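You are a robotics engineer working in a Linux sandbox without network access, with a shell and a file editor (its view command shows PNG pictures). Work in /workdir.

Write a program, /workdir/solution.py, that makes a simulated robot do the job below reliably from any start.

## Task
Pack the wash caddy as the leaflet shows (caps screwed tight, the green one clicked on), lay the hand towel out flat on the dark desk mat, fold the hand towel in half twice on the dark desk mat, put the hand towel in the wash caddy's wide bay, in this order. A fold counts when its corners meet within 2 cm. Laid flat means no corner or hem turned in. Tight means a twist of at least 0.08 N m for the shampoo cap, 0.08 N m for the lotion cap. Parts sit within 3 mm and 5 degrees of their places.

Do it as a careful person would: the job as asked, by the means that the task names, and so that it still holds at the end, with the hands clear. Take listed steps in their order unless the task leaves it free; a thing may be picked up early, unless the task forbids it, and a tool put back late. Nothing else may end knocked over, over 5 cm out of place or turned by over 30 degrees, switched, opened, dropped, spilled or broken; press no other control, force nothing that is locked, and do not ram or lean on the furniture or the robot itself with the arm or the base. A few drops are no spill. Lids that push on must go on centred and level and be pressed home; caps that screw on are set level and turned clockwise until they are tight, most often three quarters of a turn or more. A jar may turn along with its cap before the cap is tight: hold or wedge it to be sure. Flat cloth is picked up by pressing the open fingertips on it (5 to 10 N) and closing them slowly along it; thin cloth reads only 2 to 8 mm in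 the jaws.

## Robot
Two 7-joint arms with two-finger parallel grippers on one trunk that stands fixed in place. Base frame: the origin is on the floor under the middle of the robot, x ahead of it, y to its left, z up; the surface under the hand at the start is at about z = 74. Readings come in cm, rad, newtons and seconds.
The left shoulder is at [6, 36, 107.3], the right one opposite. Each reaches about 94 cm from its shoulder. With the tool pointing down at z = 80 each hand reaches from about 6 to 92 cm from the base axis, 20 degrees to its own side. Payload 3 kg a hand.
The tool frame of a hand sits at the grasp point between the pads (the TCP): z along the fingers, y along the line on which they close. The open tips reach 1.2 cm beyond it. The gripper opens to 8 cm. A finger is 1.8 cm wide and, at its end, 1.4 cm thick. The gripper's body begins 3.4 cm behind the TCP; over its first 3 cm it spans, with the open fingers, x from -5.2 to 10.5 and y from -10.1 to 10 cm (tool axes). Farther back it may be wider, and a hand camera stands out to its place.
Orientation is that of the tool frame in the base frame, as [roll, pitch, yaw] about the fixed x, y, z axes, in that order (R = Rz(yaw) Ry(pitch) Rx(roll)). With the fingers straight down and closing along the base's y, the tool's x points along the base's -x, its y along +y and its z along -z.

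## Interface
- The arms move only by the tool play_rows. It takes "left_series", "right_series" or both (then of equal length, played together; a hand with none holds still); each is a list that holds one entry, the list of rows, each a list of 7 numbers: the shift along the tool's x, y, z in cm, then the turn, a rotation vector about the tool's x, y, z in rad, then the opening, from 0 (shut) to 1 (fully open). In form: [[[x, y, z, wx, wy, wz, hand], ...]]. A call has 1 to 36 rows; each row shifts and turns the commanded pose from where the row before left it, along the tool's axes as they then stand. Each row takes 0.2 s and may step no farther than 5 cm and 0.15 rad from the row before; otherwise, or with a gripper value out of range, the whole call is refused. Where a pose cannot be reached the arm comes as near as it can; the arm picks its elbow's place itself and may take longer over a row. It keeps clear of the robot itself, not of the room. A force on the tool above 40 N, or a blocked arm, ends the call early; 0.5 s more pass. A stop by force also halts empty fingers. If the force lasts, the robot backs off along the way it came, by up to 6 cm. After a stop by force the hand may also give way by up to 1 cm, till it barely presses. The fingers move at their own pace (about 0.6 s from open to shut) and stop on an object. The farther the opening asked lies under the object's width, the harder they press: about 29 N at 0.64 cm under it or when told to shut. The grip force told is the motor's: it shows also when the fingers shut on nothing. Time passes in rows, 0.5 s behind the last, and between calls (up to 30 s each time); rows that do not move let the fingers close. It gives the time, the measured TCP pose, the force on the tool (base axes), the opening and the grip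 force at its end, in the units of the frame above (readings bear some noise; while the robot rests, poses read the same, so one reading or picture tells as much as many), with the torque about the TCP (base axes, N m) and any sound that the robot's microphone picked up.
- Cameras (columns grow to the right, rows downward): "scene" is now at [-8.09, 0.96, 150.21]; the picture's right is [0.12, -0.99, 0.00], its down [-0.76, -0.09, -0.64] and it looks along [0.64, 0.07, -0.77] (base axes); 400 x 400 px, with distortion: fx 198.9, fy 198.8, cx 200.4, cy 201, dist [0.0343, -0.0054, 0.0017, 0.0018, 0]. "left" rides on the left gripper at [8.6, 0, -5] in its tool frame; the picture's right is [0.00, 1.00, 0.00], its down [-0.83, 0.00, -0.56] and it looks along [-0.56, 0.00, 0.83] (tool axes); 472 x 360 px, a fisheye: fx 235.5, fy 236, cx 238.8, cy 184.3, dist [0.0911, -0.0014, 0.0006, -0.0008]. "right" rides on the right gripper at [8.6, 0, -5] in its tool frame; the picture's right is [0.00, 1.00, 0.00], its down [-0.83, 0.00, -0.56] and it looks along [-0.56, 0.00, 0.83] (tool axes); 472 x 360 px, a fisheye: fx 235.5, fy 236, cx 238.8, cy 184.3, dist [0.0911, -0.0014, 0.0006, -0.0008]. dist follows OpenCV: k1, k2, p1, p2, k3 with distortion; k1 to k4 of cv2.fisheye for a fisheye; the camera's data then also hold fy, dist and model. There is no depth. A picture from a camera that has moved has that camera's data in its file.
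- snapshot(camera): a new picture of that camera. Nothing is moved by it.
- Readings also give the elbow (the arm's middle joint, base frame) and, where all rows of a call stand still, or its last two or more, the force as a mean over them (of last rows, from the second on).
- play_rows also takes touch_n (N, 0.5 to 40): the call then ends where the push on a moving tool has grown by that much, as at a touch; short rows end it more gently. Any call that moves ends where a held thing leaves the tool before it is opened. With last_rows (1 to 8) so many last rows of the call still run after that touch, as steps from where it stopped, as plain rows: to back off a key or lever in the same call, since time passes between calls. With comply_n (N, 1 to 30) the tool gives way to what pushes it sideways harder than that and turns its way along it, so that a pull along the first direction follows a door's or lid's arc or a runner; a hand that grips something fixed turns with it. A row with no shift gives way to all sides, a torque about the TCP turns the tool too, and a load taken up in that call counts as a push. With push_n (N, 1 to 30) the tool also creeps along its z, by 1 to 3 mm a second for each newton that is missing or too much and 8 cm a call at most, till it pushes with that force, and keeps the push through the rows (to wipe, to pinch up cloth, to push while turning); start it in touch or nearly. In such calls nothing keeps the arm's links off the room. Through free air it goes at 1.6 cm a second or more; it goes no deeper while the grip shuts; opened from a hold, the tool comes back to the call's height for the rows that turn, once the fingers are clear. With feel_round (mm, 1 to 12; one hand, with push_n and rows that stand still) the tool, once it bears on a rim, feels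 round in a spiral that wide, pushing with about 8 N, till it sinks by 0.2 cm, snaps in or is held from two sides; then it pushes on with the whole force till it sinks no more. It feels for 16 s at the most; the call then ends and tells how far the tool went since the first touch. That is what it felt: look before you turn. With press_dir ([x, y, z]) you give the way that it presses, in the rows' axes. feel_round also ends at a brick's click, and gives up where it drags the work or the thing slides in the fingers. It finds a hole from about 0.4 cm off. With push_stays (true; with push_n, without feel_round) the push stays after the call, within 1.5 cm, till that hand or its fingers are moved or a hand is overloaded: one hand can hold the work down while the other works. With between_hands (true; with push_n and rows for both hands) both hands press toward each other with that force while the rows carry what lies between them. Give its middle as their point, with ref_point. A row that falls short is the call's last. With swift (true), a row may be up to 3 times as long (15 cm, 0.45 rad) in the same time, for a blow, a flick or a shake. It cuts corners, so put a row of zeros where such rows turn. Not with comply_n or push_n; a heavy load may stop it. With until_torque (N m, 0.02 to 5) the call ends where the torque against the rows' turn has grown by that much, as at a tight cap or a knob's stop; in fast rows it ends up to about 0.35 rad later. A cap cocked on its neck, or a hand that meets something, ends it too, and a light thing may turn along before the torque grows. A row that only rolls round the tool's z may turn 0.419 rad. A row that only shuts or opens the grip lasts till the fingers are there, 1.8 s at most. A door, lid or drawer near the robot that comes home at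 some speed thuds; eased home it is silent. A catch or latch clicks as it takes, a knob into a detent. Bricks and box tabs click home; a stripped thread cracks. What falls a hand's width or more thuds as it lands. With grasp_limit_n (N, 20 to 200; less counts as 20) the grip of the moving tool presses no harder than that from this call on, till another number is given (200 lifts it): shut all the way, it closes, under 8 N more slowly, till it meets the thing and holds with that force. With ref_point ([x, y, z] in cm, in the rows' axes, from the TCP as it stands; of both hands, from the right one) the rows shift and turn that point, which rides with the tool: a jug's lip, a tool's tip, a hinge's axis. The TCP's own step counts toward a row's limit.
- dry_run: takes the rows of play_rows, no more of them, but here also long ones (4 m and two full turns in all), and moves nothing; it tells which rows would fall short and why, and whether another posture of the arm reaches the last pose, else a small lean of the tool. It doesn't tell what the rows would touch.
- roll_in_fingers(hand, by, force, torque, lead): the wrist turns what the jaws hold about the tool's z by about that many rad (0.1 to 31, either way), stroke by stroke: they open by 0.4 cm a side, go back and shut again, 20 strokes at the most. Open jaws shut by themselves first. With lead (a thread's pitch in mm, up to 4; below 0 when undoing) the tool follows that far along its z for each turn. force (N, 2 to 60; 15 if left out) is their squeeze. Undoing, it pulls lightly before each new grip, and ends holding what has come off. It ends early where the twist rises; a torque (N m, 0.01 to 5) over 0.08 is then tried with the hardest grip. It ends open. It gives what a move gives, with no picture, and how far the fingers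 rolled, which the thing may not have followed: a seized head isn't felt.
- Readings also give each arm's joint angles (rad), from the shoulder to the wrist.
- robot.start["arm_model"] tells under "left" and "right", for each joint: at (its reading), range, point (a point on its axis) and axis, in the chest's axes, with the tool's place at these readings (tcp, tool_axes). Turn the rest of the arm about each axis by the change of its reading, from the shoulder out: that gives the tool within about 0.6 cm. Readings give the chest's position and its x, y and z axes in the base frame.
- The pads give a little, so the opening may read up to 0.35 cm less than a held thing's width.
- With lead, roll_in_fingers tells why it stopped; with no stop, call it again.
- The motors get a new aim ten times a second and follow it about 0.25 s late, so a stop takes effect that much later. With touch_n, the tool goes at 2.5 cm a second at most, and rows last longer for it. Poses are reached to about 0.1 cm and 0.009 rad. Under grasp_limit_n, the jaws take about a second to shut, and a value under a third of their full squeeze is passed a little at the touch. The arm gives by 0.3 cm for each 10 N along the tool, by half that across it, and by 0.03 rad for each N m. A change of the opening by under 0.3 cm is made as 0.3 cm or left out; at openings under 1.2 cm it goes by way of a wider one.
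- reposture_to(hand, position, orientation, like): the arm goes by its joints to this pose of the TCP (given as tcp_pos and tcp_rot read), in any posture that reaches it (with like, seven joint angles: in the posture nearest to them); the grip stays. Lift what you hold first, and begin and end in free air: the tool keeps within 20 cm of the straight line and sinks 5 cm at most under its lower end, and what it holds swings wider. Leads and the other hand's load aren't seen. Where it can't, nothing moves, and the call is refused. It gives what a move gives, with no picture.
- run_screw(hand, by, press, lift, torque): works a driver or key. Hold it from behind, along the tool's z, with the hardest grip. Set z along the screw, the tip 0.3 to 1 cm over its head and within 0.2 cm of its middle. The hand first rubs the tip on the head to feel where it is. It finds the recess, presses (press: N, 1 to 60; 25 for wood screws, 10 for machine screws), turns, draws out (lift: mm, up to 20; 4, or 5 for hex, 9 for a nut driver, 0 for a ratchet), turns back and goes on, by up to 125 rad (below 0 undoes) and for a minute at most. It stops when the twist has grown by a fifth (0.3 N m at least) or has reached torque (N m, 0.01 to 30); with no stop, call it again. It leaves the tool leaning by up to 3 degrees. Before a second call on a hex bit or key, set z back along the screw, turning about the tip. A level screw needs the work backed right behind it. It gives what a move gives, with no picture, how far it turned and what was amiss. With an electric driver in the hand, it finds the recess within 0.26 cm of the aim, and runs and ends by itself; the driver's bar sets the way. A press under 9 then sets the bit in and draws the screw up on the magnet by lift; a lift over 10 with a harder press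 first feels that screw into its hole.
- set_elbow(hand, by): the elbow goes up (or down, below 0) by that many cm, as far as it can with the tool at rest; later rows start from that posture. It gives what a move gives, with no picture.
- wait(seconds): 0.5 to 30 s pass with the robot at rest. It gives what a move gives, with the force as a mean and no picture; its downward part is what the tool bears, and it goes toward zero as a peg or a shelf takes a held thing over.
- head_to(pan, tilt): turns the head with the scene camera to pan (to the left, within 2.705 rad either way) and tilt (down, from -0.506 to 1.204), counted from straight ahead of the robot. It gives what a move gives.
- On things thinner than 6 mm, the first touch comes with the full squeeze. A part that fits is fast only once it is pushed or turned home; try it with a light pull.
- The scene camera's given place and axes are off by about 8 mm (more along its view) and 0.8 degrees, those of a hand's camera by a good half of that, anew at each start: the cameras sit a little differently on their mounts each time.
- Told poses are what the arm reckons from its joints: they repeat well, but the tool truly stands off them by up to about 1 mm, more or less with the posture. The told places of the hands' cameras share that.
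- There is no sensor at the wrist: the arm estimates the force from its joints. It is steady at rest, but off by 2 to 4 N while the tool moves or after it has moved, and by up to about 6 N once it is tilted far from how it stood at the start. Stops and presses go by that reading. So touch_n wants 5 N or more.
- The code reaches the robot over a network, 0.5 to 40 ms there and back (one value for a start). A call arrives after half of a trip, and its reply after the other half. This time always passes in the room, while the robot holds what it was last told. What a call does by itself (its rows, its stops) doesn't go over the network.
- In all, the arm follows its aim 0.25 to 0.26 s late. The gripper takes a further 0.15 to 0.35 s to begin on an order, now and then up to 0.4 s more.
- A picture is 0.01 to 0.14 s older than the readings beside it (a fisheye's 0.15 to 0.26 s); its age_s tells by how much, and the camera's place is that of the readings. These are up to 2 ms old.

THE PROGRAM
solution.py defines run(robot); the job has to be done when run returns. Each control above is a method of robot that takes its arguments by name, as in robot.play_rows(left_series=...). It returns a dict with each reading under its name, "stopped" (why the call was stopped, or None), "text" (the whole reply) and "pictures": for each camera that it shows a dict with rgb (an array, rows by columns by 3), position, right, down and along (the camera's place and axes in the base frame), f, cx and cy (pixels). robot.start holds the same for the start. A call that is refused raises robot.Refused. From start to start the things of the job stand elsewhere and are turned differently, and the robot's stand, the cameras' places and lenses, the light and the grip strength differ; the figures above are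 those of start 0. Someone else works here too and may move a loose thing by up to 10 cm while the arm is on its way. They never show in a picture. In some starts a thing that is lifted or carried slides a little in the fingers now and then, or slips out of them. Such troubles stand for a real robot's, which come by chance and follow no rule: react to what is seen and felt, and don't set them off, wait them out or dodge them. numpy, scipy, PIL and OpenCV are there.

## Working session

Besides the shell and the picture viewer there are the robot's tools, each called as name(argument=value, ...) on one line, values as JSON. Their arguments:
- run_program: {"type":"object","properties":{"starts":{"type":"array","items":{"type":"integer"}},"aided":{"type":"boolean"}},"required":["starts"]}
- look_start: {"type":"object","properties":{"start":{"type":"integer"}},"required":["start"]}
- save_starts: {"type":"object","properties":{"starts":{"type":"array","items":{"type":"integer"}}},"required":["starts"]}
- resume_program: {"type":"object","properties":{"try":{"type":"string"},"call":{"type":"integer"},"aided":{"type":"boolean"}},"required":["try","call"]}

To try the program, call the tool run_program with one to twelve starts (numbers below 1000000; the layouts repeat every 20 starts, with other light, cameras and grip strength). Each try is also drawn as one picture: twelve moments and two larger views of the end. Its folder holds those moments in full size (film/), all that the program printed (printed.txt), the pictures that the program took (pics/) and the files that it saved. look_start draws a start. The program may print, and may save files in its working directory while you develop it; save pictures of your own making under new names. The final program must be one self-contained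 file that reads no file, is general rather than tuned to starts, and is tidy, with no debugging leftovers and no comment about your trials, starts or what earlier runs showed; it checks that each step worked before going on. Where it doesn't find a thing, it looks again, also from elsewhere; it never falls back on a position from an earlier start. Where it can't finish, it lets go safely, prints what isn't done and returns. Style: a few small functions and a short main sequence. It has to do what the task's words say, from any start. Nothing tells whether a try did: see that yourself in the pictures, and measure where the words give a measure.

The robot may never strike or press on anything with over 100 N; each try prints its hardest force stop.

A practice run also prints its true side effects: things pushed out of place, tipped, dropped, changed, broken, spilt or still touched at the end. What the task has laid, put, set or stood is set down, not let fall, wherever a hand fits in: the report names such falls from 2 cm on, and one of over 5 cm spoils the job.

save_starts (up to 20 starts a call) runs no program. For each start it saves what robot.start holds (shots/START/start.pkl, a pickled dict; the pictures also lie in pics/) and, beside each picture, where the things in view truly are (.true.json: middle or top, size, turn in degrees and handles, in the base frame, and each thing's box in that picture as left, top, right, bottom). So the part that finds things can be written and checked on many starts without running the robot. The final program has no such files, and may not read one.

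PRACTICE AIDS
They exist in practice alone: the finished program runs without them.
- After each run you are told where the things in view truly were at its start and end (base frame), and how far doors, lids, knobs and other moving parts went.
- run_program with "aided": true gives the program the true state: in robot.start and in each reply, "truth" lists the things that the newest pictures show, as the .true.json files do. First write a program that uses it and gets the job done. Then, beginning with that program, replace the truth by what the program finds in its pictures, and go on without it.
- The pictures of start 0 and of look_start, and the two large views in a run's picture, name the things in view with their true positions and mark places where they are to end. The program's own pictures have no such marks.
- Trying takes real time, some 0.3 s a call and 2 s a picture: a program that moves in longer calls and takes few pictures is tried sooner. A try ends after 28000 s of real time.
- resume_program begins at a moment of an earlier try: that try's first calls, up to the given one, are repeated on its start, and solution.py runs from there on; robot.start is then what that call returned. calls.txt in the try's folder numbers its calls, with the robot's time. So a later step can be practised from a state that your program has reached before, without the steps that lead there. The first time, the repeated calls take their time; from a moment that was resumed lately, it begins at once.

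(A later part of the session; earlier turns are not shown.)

run_program(starts=[0,12,19,15,17,13,1,2,4,8,14,18], aided=true)

```text
start 0: the program ran to its end; ended at 482 s after 215 calls; force stops 0; side effects: none; picture: runs/049_start0/film.png
truly, at the start (base frame, cm): shampoo bottle middle [45.0, -27.8, 79.4], turned -90.0 degrees; lotion bottle middle [62.0, -27.8, 79.4], turned -90.0 degrees; mist bottle middle [53.5, -27.8, 80.2], turned -90.0 degrees; shampoo cap middle [53.5, -34.5, 75.4], turned -90.0 degrees; lotion cap middle [45.0, -34.5, 75.4], turned -90.0 degrees; mist cap middle [62.0, -34.5, 76.2], turned -90.0 degrees; hand towel middle [54.9, 31.5, 76.6], its own corners [[47.3, 41.1, 74.3], [59.6, 38.6, 74.3], [69.5, 27.6, 74.6], [53.3, 38.6, 76.8]], 23% lying open; dark desk mat top [58.5, 9.0, 74.0], turned -90.0 degrees; wash caddy's wide bay top [53.5, -2.4, 74.6], turned -90.0 degrees; wash caddy middle [53.5, -7.0, 76.3], turned -90.0 degrees; wash caddy leaflet middle [81.2, -4.0, 87.3], turned -86.0 degrees; bottle tray middle [53.5, -31.0, 74.6], turned -90.0 degrees
truly, at the end (base frame, cm): shampoo bottle middle [45.0, -27.8, 79.4], turned -90.0 degrees; lotion bottle middle [62.0, -27.8, 79.4], turned -90.0 degrees; mist bottle middle [53.5, -27.8, 80.2], turned -90.0 degrees; shampoo cap middle [53.5, -34.5, 75.4], turned -90.0 degrees; lotion cap middle [45.0, -34.5, 75.4], turned -90.0 degrees; mist cap middle [62.0, -34.5, 76.2], turned -90.0 degrees; hand towel middle [52.5, -2.6, 75.8], its own corners [[41.1, -6.7, 75.9], [42.6, -7.5, 76.8], [41.9, -8.2, 75.0], [41.8, -7.7, 75.6]], 26% lying open; dark desk mat top [58.5, 9.0, 74.0], turned -90.0 degrees; wash caddy's wide bay top [53.5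, -2.4, 74.6], turned -90.0 degrees; wash caddy middle [53.5, -7.0, 76.3], turned -90.0 degrees; bottle tray middle [53.5, -31.0, 74.6], turned -90.0 degrees; wash caddy leaflet middle [81.2, -4.0, 87.3], turned -86.0 degrees
truly, parts that move: socket bar switch turns from -6 (shut) to 6 (open) degrees: -6 at the start, -6 to -6 on the way, -6 at the end

start 12: the program ran to its end; ended at 496 s after 216 calls; force stops 0; side effects: none; picture: runs/049_start12/film.png
truly, at the start (base frame, cm): shampoo bottle middle [40.0, -37.8, 79.4], turned -90.0 degrees; lotion bottle middle [57.0, -37.8, 79.4], turned -90.0 degrees; mist bottle middle [48.5, -37.8, 80.2], turned -90.0 degrees; shampoo cap middle [48.5, -44.5, 75.4], turned -90.0 degrees; lotion cap middle [40.0, -44.5, 75.4], turned -90.0 degrees; mist cap middle [57.0, -44.5, 76.2], turned -90.0 degrees; hand towel middle [49.9, 21.5, 76.6], its own corners [[42.3, 31.1, 74.3], [54.6, 28.6, 74.3], [64.5, 17.6, 74.6], [48.3, 28.6, 76.8]], 23% lying open; dark desk mat top [53.5, -1.0, 74.0], turned -90.0 degrees; wash caddy's wide bay top [48.5, -12.4, 74.6], turned -90.0 degrees; wash caddy leaflet middle [77.9, -14.7, 87.3], turned -93.0 degrees; wash caddy middle [48.5, -17.0, 76.3], turned -90.0 degrees; bottle tray middle [48.5, -41.0, 74.6], turned -90.0 degrees; socket bar switch middle [88.9, 24.8, 82.1], turned to -6.0 degrees (shut -6.0, open 6.0)
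truly, at the end (base frame, cm): shampoo bottle middle [40.0, -37.8, 79.4], turned -90.0 degrees; lotion bottle middle [57.0, -37.8, 79.4], turned -90.0 degrees; mist bottle middle [48.5, -37.8, 80.2], turned -90.0 degrees; shampoo cap middle [48.5, -44.5, 75.4], turned -90.0 degrees; lotion cap middle [40.0, -44.5, 75.4], turned -90.0 degrees; mist cap middle [57.0, -44.5, 76.2], turned -90.0 degrees; hand towel middle [46.6, -12.6, 75.8], its own corners [[37.7, -19.7, 76.3], [36.4, -18.3, 76.1], [36.8, -19.4, 75.5], [37.0, -19.1, 74.9]], 25% lying open; dark desk mat top [53.5, -1.0, 74.0], turned -90.0 degrees; wash caddy's wide bay top [48.5, -12.4, 74.6], turned -90.0 degrees; wash caddy middle [48.5, -17.0, 76.3], turned -90.0 degrees; bottle tray middle [48.5, -41.0, 74.6], turned -90.0 degrees; wash caddy leaflet middle [77.9, -14.7, 87.3], turned -93.0 degrees
truly, parts that move: socket bar switch turns from -6 (shut) to 6 (open) degrees: -6 at the start, -6 to -6 on the way, -6 at the end

start 19: the program ran to its end; ended at 543 s after 233 calls; force stops 0; side effects: none; picture: runs/049_start19/film.png
truly, at the start (base frame, cm): shampoo bottle middle [50.0, -47.8, 79.4], turned -90.0 degrees; lotion bottle middle [67.0, -47.8, 79.4], turned -90.0 degrees; mist bottle middle [58.5, -47.8, 80.2], turned -90.0 degrees; shampoo cap middle [58.5, -54.5, 75.4], turned -90.0 degrees; lotion cap middle [50.0, -54.5, 75.4], turned -90.0 degrees; mist cap middle [67.0, -54.5, 76.2], turned -90.0 degrees; hand towel middle [59.9, 11.5, 76.6], its own corners [[52.3, 21.1, 74.3], [64.6, 18.6, 74.3], [74.5, 7.6, 74.6], [58.3, 18.6, 76.8]], 23% lying open; dark desk mat top [63.5, -11.0, 74.0], turned -90.0 degrees; wash caddy's wide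 bay top [58.5, -22.4, 74.6], turned -90.0 degrees; wash caddy middle [58.5, -27.0, 76.3], turned -90.0 degrees; bottle tray middle [58.5, -51.0, 74.6], turned -90.0 degrees; wash caddy leaflet middle [87.0, -24.2, 87.3], turned -83.0 degrees; socket bar switch middle [98.9, 14.8, 82.1], turned to -6.0 degrees (shut -6.0, open 6.0)
truly, at the end (base frame, cm): shampoo bottle middle [50.0, -47.8, 79.4], turned -90.0 degrees; lotion bottle middle [67.0, -47.8, 79.4], turned -90.0 degrees; mist bottle middle [58.5, -47.8, 80.2], turned -90.0 degrees; shampoo cap middle [58.5, -54.5, 75.4], turned -90.0 degrees; lotion cap middle [50.0, -54.5, 75.4], turned -90.0 degrees; mist cap middle [67.0, -54.5, 76.2], turned -90.0 degrees; hand towel middle [55.3, -22.2, 75.9], its own corners [[48.5, -31.5, 76.6], [47.9, -30.9, 76.2], [47.6, -31.0, 75.6], [46.0, -30.6, 75.0]], 25% lying open; dark desk mat top [63.5, -11.0, 74.0], turned -90.0 degrees; wash caddy's wide bay top [58.5, -22.4, 74.6], turned -90.0 degrees; wash caddy middle [58.5, -27.0, 76.3], turned -90.0 degrees; bottle tray middle [58.5, -51.0, 74.6], turned -90.0 degrees; wash caddy leaflet middle [87.0, -24.2, 87.3], turned -83.0 degrees
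truly, parts that move: socket bar switch turns from -6 (shut) to 6 (open) degrees: -6 at the start, -6 to -6 on the way, -6 at the end

start 15: the program ran to its end; ended at 481 s after 215 calls; force stops 0; side effects: none; picture: runs/049_start15/film.png
truly, at the start (base frame, cm): shampoo bottle middle [40.0, -37.8, 79.4], turned -90.0 degrees; lotion bottle middle [57.0, -37.8, 79.4], turned -90.0 degrees; mist bottle middle [48.5, -37.8, 80.2], turned -90.0 degrees; shampoo cap middle [48.5, -44.5, 75.4], turned -90.0 degrees; lotion cap middle [40.0, -44.5, 75.4], turned -90.0 degrees; mist cap middle [57.0, -44.5, 76.2], turned -90.0 degrees; hand towel middle [49.9, 21.5, 76.6], its own corners [[42.3, 31.1, 74.3], [54.6, 28.6, 74.3], [64.5, 17.6, 74.6], [48.3, 28.6, 76.8]], 23% lying open; dark desk mat top [53.5, -1.0, 74.0], turned -90.0 degrees; wash caddy's wide bay top [48.5, -12.4, 74.6], turned -90.0 degrees; wash caddy middle [48.5, -17.0, 76.3], turned -90.0 degrees; bottle tray middle [48.5, -41.0, 74.6], turned -90.0 degrees; socket bar switch middle [88.9, 24.8, 82.1], turned to -6.0 degrees (shut -6.0, open 6.0); wash caddy leaflet middle [77.5, -16.7, 87.3], turned -88.0 degrees
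truly, at the end (base frame, cm): shampoo bottle middle [40.0, -37.8, 79.4], turned -90.0 degrees; lotion bottle middle [57.0, -37.8, 79.4], turned -90.0 degrees; mist bottle middle [48.5, -37.8, 80.2], turned -90.0 degrees; shampoo cap middle [48.5, -44.5, 75.4], turned -90.0 degrees; lotion cap middle [40.0, -44.5, 75.4], turned -90.0 degrees; mist cap middle [57.0, -44.5, 76.2], turned -90.0 degrees; hand towel middle [48.2, -12.2, 76.2], its own corners [[39.2, -17.2, 76.1], [38.8, -16.3, 76.9], [38.5, -19.1, 75.0], [38.5, -17.1, 75.6]], 24% lying open; dark desk mat top [53.5, -1.0, 74.0], turned -90.0 degrees; wash caddy's wide bay top [48.5, -12.4, 74.6], turned -90.0 degrees; wash caddy middle [48.5, -17.0, 76.3], turned -90.0 degrees; bottle tray middle [48.5, -41.0, 74.6], turned -90.0 degrees; wash caddy leaflet middle [77.5, -16.7, 87.3], turned -88.0 degrees
truly, parts that move: socket bar switch turns from -6 (shut) to 6 (open) degrees: -6 at the start, -6 to -6 on the way, -6 at the end

start 17: the program ran to its end; ended at 609 s after 263 calls; force stops 1, the hardest at 40 N; side effects: none; picture: runs/049_start17/film.png
truly, at the start (base frame, cm): shampoo bottle middle [45.0, -37.8, 79.4], turned -90.0 degrees; lotion bottle middle [62.0, -37.8, 79.4], turned -90.0 degrees; mist bottle middle [53.5, -37.8, 80.2], turned -90.0 degrees; shampoo cap middle [53.5, -44.5, 75.4], turned -90.0 degrees; lotion cap middle [45.0, -44.5, 75.4], turned -90.0 degrees; mist cap middle [62.0, -44.5, 76.2], turned -90.0 degrees; hand towel middle [54.9, 21.5, 76.6], its own corners [[47.3, 31.1, 74.3], [59.6, 28.6, 74.3], [69.5, 17.6, 74.6], [53.3, 28.6, 76.8]], 23% lying open; dark desk mat top [58.5, -1.0, 74.0], turned -90.0 degrees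; wash caddy's wide bay top [53.5, -12.4, 74.6], turned -90.0 degrees; wash caddy middle [53.5, -17.0, 76.3], turned -90.0 degrees; bottle tray middle [53.5, -41.0, 74.6], turned -90.0 degrees; wash caddy leaflet middle [80.3, -14.6, 87.3], turned -91.0 degrees; socket bar switch middle [93.9, 24.8, 82.1], turned to -6.0 degrees (shut -6.0, open 6.0)
truly, at the end (base frame, cm): shampoo bottle middle [45.0, -37.8, 79.4], turned -90.0 degrees; lotion bottle middle [62.0, -37.8, 79.4], turned -90.0 degrees; mist bottle middle [53.5, -37.8, 80.2], turned -90.0 degrees; shampoo cap middle [53.5, -44.5, 75.4], turned -90.0 degrees; lotion cap middle [45.0, -44.5, 75.4], turned -90.0 degrees; mist cap middle [62.0, -44.5, 76.2], turned -90.0 degrees; hand towel middle [50.9, -12.1, 75.8], its own corners [[41.2, -18.8, 75.9], [41.0, -17.7, 76.6], [42.1, -20.1, 75.0], [41.9, -19.5, 75.5]], 26% lying open; dark desk mat top [58.5, -1.0, 74.0], turned -90.0 degrees; wash caddy's wide bay top [53.5, -12.4, 74.6], turned -90.0 degrees; wash caddy middle [53.5, -17.0, 76.3], turned -90.0 degrees; bottle tray middle [53.5, -41.0, 74.6], turned -90.0 degrees; wash caddy leaflet middle [80.3, -14.6, 87.3], turned -91.0 degrees
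truly, parts that move: socket bar switch turns from -6 (shut) to 6 (open) degrees: -6 at the start, -6 to -6 on the way, -6 at the end

start 13: the program ran to its end; ended at 654 s after 253 calls; force stops 2, the hardest at 40 N; side effects: none; picture: runs/049_start13/film.png
truly, at the start (base frame, cm): shampoo bottle middle [35.0, -37.8, 79.4], turned -90.0 degrees; lotion bottle middle [52.0, -37.8, 79.4], turned -90.0 degrees; mist bottle middle [43.5, -37.8, 80.2], turned -90.0 degrees; shampoo cap middle [43.5, -44.5, 75.4], turned -90.0 degrees; lotion cap middle [35.0, -44.5, 75.4], turned -90.0 degrees; mist cap middle [52.0, -44.5, 76.2], turned -90.0 degrees; hand towel middle [44.9, 21.5, 76.6], its own corners [[37.3, 31.1, 74.3], [49.6, 28.6, 74.3], [59.5, 17.6, 74.6], [43.3, 28.6, 76.8]], 23% lying open; dark desk mat top [48.5, -1.0, 74.0], turned -90.0 degrees; wash caddy's wide bay top [43.5, -12.4, 74.6], turned -90.0 degrees; wash caddy middle [43.5, -17.0, 76.3], turned -90.0 degrees; wash caddy leaflet middle [71.8, -15.1, 87.3], turned -84.0 degrees; bottle tray middle [43.5, -41.0, 74.6], turned -90.0 degrees; socket bar switch middle [83.9, 24.8, 82.1], turned to -6.0 degrees (shut -6.0, open 6.0)
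truly, at the end (base frame, cm): shampoo bottle middle [35.0, -37.8, 79.4], turned -90.0 degrees; lotion bottle middle [52.0, -37.8, 79.4], turned -90.0 degrees; mist bottle middle [43.5, -37.8, 80.2], turned -90.0 degrees; shampoo cap middle [43.5, -44.5, 75.4], turned -90.0 degrees; lotion cap middle [35.0, -44.5, 75.4], turned -90.0 degrees; mist cap middle [52.0, -44.5, 76.2], turned -90.0 degrees; hand towel middle [53.3, 20.1, 75.2], its own corners [[59.6, 9.4, 75.4], [59.8, 10.1, 75.9], [58.7, 10.0, 74.3], [59.1, 10.0, 74.9]], 28% lying open; dark desk mat top [48.5, -1.0, 74.0], turned -90.0 degrees; wash caddy's wide bay top [43.5, -12.4, 74.6], turned -90.0 degrees; bottle tray middle [43.5, -41.0, 74.6], turned -90.0 degrees; wash caddy leaflet middle [71.8, -15.1, 87.3], turned -84.0 degrees; wash caddy middle [43.5, -17.0, 76.3], turned -90.0 degrees
truly, parts that move: socket bar switch turns from -6 (shut) to 6 (open) degrees: -6 at the start, -6 to -6 on the way, -6 at the end

start 1: the program ran to its end; ended at 483 s after 214 calls; force stops 0; side effects: none; picture: runs/049_start1/film.png
truly, at the start (base frame, cm): shampoo bottle middle [50.0, -42.8, 79.4], turned -90.0 degrees; lotion bottle middle [67.0, -42.8, 79.4], turned -90.0 degrees; mist bottle middle [58.5, -42.8, 80.2], turned -90.0 degrees; shampoo cap middle [58.5, -49.5, 75.4], turned -90.0 degrees; lotion cap middle [50.0, -49.5, 75.4], turned -90.0 degrees; mist cap middle [67.0, -49.5, 76.2], turned -90.0 degrees; hand towel middle [59.9, 16.5, 76.6], its own corners [[52.3, 26.1, 74.3], [64.6, 23.6, 74.3], [74.5, 12.6, 74.6], [58.3, 23.6, 76.8]], 23% lying open; dark desk mat top [63.5, -6.0, 74.0], turned -90.0 degrees; wash caddy's wide bay top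 [58.5, -17.4, 74.6], turned -90.0 degrees; wash caddy middle [58.5, -22.0, 76.3], turned -90.0 degrees; bottle tray middle [58.5, -46.0, 74.6], turned -90.0 degrees; wash caddy leaflet middle [86.7, -20.3, 87.3], turned -92.0 degrees
truly, at the end (base frame, cm): shampoo bottle middle [50.0, -42.8, 79.4], turned -90.0 degrees; lotion bottle middle [67.0, -42.8, 79.4], turned -90.0 degrees; mist bottle middle [58.5, -42.8, 80.2], turned -90.0 degrees; shampoo cap middle [58.5, -49.5, 75.4], turned -90.0 degrees; lotion cap middle [50.0, -49.5, 75.4], turned -90.0 degrees; mist cap middle [67.0, -49.5, 76.2], turned -90.0 degrees; hand towel middle [55.7, -16.9, 75.8], its own corners [[45.7, -22.9, 76.0], [46.6, -22.7, 76.6], [46.8, -25.7, 75.3], [46.8, -24.6, 75.6]], 26% lying open; dark desk mat top [63.5, -6.0, 74.0], turned -90.0 degrees; wash caddy's wide bay top [58.5, -17.4, 74.6], turned -90.0 degrees; wash caddy middle [58.5, -22.0, 76.3], turned -90.0 degrees; bottle tray middle [58.5, -46.0, 74.6], turned -90.0 degrees; wash caddy leaflet middle [86.7, -20.3, 87.3], turned -92.0 degrees
truly, parts that move: socket bar switch turns from -6 (shut) to 6 (open) degrees: -6 at the start, -6 to -6 on the way, -6 at the end

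start 2: the program ran to its end; ended at 496 s after 215 calls; force stops 0; side effects: none; picture: runs/049_start2/film.png
truly, at the start (base frame, cm): shampoo bottle middle [45.0, -32.8, 79.4], turned -90.0 degrees; lotion bottle middle [62.0, -32.8, 79.4], turned -90.0 degrees; mist bottle middle [53.5, -32.8, 80.2], turned -90.0 degrees; shampoo cap middle [53.5, -39.5, 75.4], turned -90.0 degrees; lotion cap middle [45.0, -39.5, 75.4], turned -90.0 degrees; mist cap middle [62.0, -39.5, 76.2], turned -90.0 degrees; hand towel middle [54.9, 26.5, 76.6], its own corners [[47.3, 36.1, 74.3], [59.6, 33.6, 74.3], [69.5, 22.6, 74.6], [53.3, 33.6, 76.8]], 23% lying open; dark desk mat top [58.5, 4.0, 74.0], turned -90.0 degrees; wash caddy's wide bay top [53.5, -7.4, 74.6], turned -90.0 degrees; bottle tray middle [53.5, -36.0, 74.6], turned -90.0 degrees; wash caddy middle [53.5, -12.0, 76.3], turned -90.0 degrees; wash caddy leaflet middle [82.3, -11.5, 87.3], turned -92.0 degrees
truly, at the end (base frame, cm): shampoo bottle middle [45.0, -32.8, 79.4], turned -90.0 degrees; lotion bottle middle [62.0, -32.8, 79.4], turned -90.0 degrees; mist bottle middle [53.5, -32.8, 80.2], turned -90.0 degrees; shampoo cap middle [53.5, -39.5, 75.4], turned -90.0 degrees; lotion cap middle [45.0, -39.5, 75.4], turned -90.0 degrees; mist cap middle [62.0, -39.5, 76.2], turned -90.0 degrees; hand towel middle [50.3, -7.4, 75.8], its own corners [[40.6, -14.0, 75.9], [40.6, -13.5, 76.6], [41.1, -14.6, 74.9], [41.1, -14.3, 75.5]], 26% lying open; dark desk mat top [58.5, 4.0, 74.0], turned -90.0 degrees; wash caddy's wide bay top [53.5, -7.4, 74.6], turned -90.0 degrees; wash caddy middle [53.5, -12.0, 76.3], turned -90.0 degrees; bottle tray middle [53.5, -36.0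, 74.6], turned -90.0 degrees; wash caddy leaflet middle [82.3, -11.5, 87.3], turned -92.0 degrees
truly, parts that move: socket bar switch turns from -6 (shut) to 6 (open) degrees: -6 at the start, -6 to -6 on the way, -6 at the end

start 4: the program ran to its end; ended at 487 s after 214 calls; force stops 0; side effects: none; picture: runs/049_start4/film.png
truly, at the start (base frame, cm): shampoo bottle middle [40.0, -37.8, 79.4], turned -90.0 degrees; lotion bottle middle [57.0, -37.8, 79.4], turned -90.0 degrees; mist bottle middle [48.5, -37.8, 80.2], turned -90.0 degrees; shampoo cap middle [48.5, -44.5, 75.4], turned -90.0 degrees; lotion cap middle [40.0, -44.5, 75.4], turned -90.0 degrees; mist cap middle [57.0, -44.5, 76.2], turned -90.0 degrees; hand towel middle [49.9, 21.5, 76.6], its own corners [[42.3, 31.1, 74.3], [54.6, 28.6, 74.3], [64.5, 17.6, 74.6], [48.3, 28.6, 76.8]], 23% lying open; dark desk mat top [53.5, -1.0, 74.0], turned -90.0 degrees; wash caddy's wide bay top [48.5, -12.4, 74.6], turned -90.0 degrees; wash caddy middle [48.5, -17.0, 76.3], turned -90.0 degrees; bottle tray middle [48.5, -41.0, 74.6], turned -90.0 degrees; socket bar switch middle [88.9, 24.8, 82.1], turned to -6.0 degrees (shut -6.0, open 6.0); wash caddy leaflet middle [78.2, -13.7, 87.3], turned -99.0 degrees
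truly, at the end (base frame, cm): shampoo bottle middle [40.0, -37.8, 79.4], turned -90.0 degrees; lotion bottle middle [57.0, -37.8, 79.4], turned -90.0 degrees; mist bottle middle [48.5, -37.8, 80.2], turned -90.0 degrees; shampoo cap middle [48.5, -44.5, 75.4], turned -90.0 degrees; lotion cap middle [40.0, -44.5, 75.4], turned -90.0 degrees; mist cap middle [57.0, -44.5, 76.2], turned -90.0 degrees; hand towel middle [47.2, -12.5, 75.8], its own corners [[38.2, -19.6, 76.0], [37.9, -18.8, 77.0], [38.2, -20.6, 74.9], [37.7, -19.0, 75.5]], 26% lying open; dark desk mat top [53.5, -1.0, 74.0], turned -90.0 degrees; wash caddy's wide bay top [48.5, -12.4, 74.6], turned -90.0 degrees; wash caddy middle [48.5, -17.0, 76.3], turned -90.0 degrees; bottle tray middle [48.5, -41.0, 74.6], turned -90.0 degrees; wash caddy leaflet middle [78.2, -13.7, 87.3], turned -99.0 degrees
truly, parts that move: socket bar switch turns from -6 (shut) to 6 (open) degrees: -6 at the start, -6 to -6 on the way, -6 at the end

start 8: the program ran to its end; ended at 482 s after 215 calls; force stops 0; side effects: none; picture: runs/049_start8/film.png
truly, at the start (base frame, cm): shampoo bottle middle [45.0, -37.8, 79.4], turned -90.0 degrees; lotion bottle middle [62.0, -37.8, 79.4], turned -90.0 degrees; mist bottle middle [53.5, -37.8, 80.2], turned -90.0 degrees; shampoo cap middle [53.5, -44.5, 75.4], turned -90.0 degrees; lotion cap middle [45.0, -44.5, 75.4], turned -90.0 degrees; mist cap middle [62.0, -44.5, 76.2], turned -90.0 degrees; hand towel middle [54.9, 21.5, 76.6], its own corners [[47.3, 31.1, 74.3], [59.6, 28.6, 74.3], [69.5, 17.6, 74.6], [53.3, 28.6, 76.8]], 23% lying open; dark desk mat top [58.5, -1.0, 74.0], turned -90.0 degrees; wash caddy's wide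 bay top [53.5, -12.4, 74.6], turned -90.0 degrees; wash caddy middle [53.5, -17.0, 76.3], turned -90.0 degrees; bottle tray middle [53.5, -41.0, 74.6], turned -90.0 degrees; wash caddy leaflet middle [80.3, -16.0, 87.3], turned -88.0 degrees; socket bar switch middle [93.9, 24.8, 82.1], turned to -6.0 degrees (shut -6.0, open 6.0)
truly, at the end (base frame, cm): shampoo bottle middle [45.0, -37.8, 79.4], turned -90.0 degrees; lotion bottle middle [62.0, -37.8, 79.4], turned -90.0 degrees; mist bottle middle [53.5, -37.8, 80.2], turned -90.0 degrees; shampoo cap middle [53.5, -44.5, 75.4], turned -90.0 degrees; lotion cap middle [45.0, -44.5, 75.4], turned -90.0 degrees; mist cap middle [62.0, -44.5, 76.2], turned -90.0 degrees; hand towel middle [50.0, -12.5, 75.8], its own corners [[40.7, -20.1, 76.0], [40.6, -19.3, 76.7], [41.3, -20.4, 74.9], [41.3, -20.2, 75.5]], 25% lying open; dark desk mat top [58.5, -1.0, 74.0], turned -90.0 degrees; wash caddy's wide bay top [53.5, -12.4, 74.6], turned -90.0 degrees; wash caddy middle [53.5, -17.0, 76.3], turned -90.0 degrees; bottle tray middle [53.5, -41.0, 74.6], turned -90.0 degrees; wash caddy leaflet middle [80.3, -16.0, 87.3], turned -88.0 degrees
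truly, parts that move: socket bar switch turns from -6 (shut) to 6 (open) degrees: -6 at the start, -6 to -6 on the way, -6 at the end

start 14: the program ran to its end; ended at 487 s after 216 calls; force stops 0; side effects: none; picture: runs/049_start14/film.png
truly, at the start (base frame, cm): shampoo bottle middle [40.0, -37.8, 79.4], turned -90.0 degrees; lotion bottle middle [57.0, -37.8, 79.4], turned -90.0 degrees; mist bottle middle [48.5, -37.8, 80.2], turned -90.0 degrees; shampoo cap middle [48.5, -44.5, 75.4], turned -90.0 degrees; lotion cap middle [40.0, -44.5, 75.4], turned -90.0 degrees; mist cap middle [57.0, -44.5, 76.2], turned -90.0 degrees; hand towel middle [49.9, 21.5, 76.6], its own corners [[42.3, 31.1, 74.3], [54.6, 28.6, 74.3], [64.5, 17.6, 74.6], [48.3, 28.6, 76.8]], 23% lying open; dark desk mat top [53.5, -1.0, 74.0], turned -90.0 degrees; wash caddy's wide bay top [48.5, -12.4, 74.6], turned -90.0 degrees; bottle tray middle [48.5, -41.0, 74.6], turned -90.0 degrees; wash caddy leaflet middle [77.9, -15.3, 87.3], turned -91.0 degrees; wash caddy middle [48.5, -17.0, 76.3], turned -90.0 degrees; socket bar switch middle [88.9, 24.8, 82.1], turned to -6.0 degrees (shut -6.0, open 6.0)
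truly, at the end (base frame, cm): shampoo bottle middle [40.0, -37.8, 79.4], turned -90.0 degrees; lotion bottle middle [57.0, -37.8, 79.4], turned -90.0 degrees; mist bottle middle [48.5, -37.8, 80.2], turned -90.0 degrees; shampoo cap middle [48.5, -44.5, 75.4], turned -90.0 degrees; lotion cap middle [40.0, -44.5, 75.4], turned -90.0 degrees; mist cap middle [57.0, -44.5, 76.2], turned -90.0 degrees; hand towel middle [44.1, -12.5, 76.0], its own corners [[35.6, -17.8, 77.5], [36.3, -17.7, 77.7], [35.6, -18.9, 75.0], [36.3, -19.9, 75.7]], 24% lying open; dark desk mat top [53.5, -1.0, 74.0], turned -90.0 degrees; wash caddy's wide bay top [48.5, -12.4, 74.6], turned -90.0 degrees; wash caddy middle [48.5, -17.0, 76.3], turned -90.0 degrees; bottle tray middle [48.5, -41.0, 74.6], turned -90.0 degrees; wash caddy leaflet middle [77.9, -15.3, 87.3], turned -91.0 degrees
truly, parts that move: socket bar switch turns from -6 (shut) to 6 (open) degrees: -6 at the start, -6 to -6 on the way, -6 at the end

start 18: the program ran to its end; ended at 501 s after 215 calls; force stops 0; side effects: none; picture: runs/049_start18/film.png
truly, at the start (base frame, cm): shampoo bottle middle [45.0, -42.8, 79.4], turned -90.0 degrees; lotion bottle middle [62.0, -42.8, 79.4], turned -90.0 degrees; mist bottle middle [53.5, -42.8, 80.2], turned -90.0 degrees; shampoo cap middle [53.5, -49.5, 75.4], turned -90.0 degrees; lotion cap middle [45.0, -49.5, 75.4], turned -90.0 degrees; mist cap middle [62.0, -49.5, 76.2], turned -90.0 degrees; hand towel middle [54.9, 16.5, 76.6], its own corners [[47.3, 26.1, 74.3], [59.6, 23.6, 74.3], [69.5, 12.6, 74.6], [53.3, 23.6, 76.8]], 23% lying open; dark desk mat top [58.5, -6.0, 74.0], turned -90.0 degrees; wash caddy's wide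 bay top [53.5, -17.4, 74.6], turned -90.0 degrees; wash caddy middle [53.5, -22.0, 76.3], turned -90.0 degrees; bottle tray middle [53.5, -46.0, 74.6], turned -90.0 degrees; wash caddy leaflet middle [83.1, -19.7, 87.3], turned -98.0 degrees; socket bar switch middle [93.9, 19.8, 82.1], turned to -6.0 degrees (shut -6.0, open 6.0)
truly, at the end (base frame, cm): shampoo bottle middle [45.0, -42.8, 79.4], turned -90.0 degrees; lotion bottle middle [62.0, -42.8, 79.4], turned -90.0 degrees; mist bottle middle [53.5, -42.8, 80.2], turned -90.0 degrees; shampoo cap middle [53.5, -49.5, 75.4], turned -90.0 degrees; lotion cap middle [45.0, -49.5, 75.4], turned -90.0 degrees; mist cap middle [62.0, -49.5, 76.2], turned -90.0 degrees; hand towel middle [51.7, -17.5, 75.8], its own corners [[42.0, -24.4, 75.8], [41.5, -23.8, 76.6], [42.7, -24.9, 74.9], [42.7, -24.7, 75.5]], 25% lying open; dark desk mat top [58.5, -6.0, 74.0], turned -90.0 degrees; wash caddy's wide bay top [53.5, -17.4, 74.6], turned -90.0 degrees; wash caddy middle [53.5, -22.0, 76.3], turned -90.0 degrees; bottle tray middle [53.5, -46.0, 74.6], turned -90.0 degrees; wash caddy leaflet middle [83.1, -19.7, 87.3], turned -98.0 degrees
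truly, parts that move: socket bar switch turns from -6 (shut) to 6 (open) degrees: -6 at the start, -6 to -6 on the way, -6 at the end
```

```bash
cd /workdir; ls dev runs/049* | head -80
```

```text
dev:
base.py
base_039.py
dbg.py
e1.py
e2.py
e3.py
e4.py
e5.py
e6.py
e7.py
e8.py
e9.py
ex.py
fit0.py
kitdo.py
kitdo_027.py
kitdo_029.py
kitdo_038.py
kitdo_039.py
kitdo_045.py
kitdo_046.py
kitsee.py
kitsee_039.py
kitsee_045.py
kitsee_046.py
main.py
mf.py
mk.py
mont.py
motion.py
mt.py
off.py
offt.py
solution_029.py
solution_039.py
solution_048.py
toweldo.py
toweldo_022.py
toweldo_025.py
toweldo_027.py
toweldo_028.py
toweldo_029.py
toweldo_038.py
towelsee.py
towelsee_039.py
x1.py
xc.py
xd.py
xe.py
xi.py
xp.py
xq.py
xr.py
xt.py

runs/049_start0:
calls.txt
film
film.png
log.txt
pics
printed.txt
solution.py
top01.png
top02.png
top03.png
top04.png
top05.png
top06.png
top07.png

runs/049_start1:
calls.txt
film
film.png
log.txt
pics
printed.txt
solution.py
```

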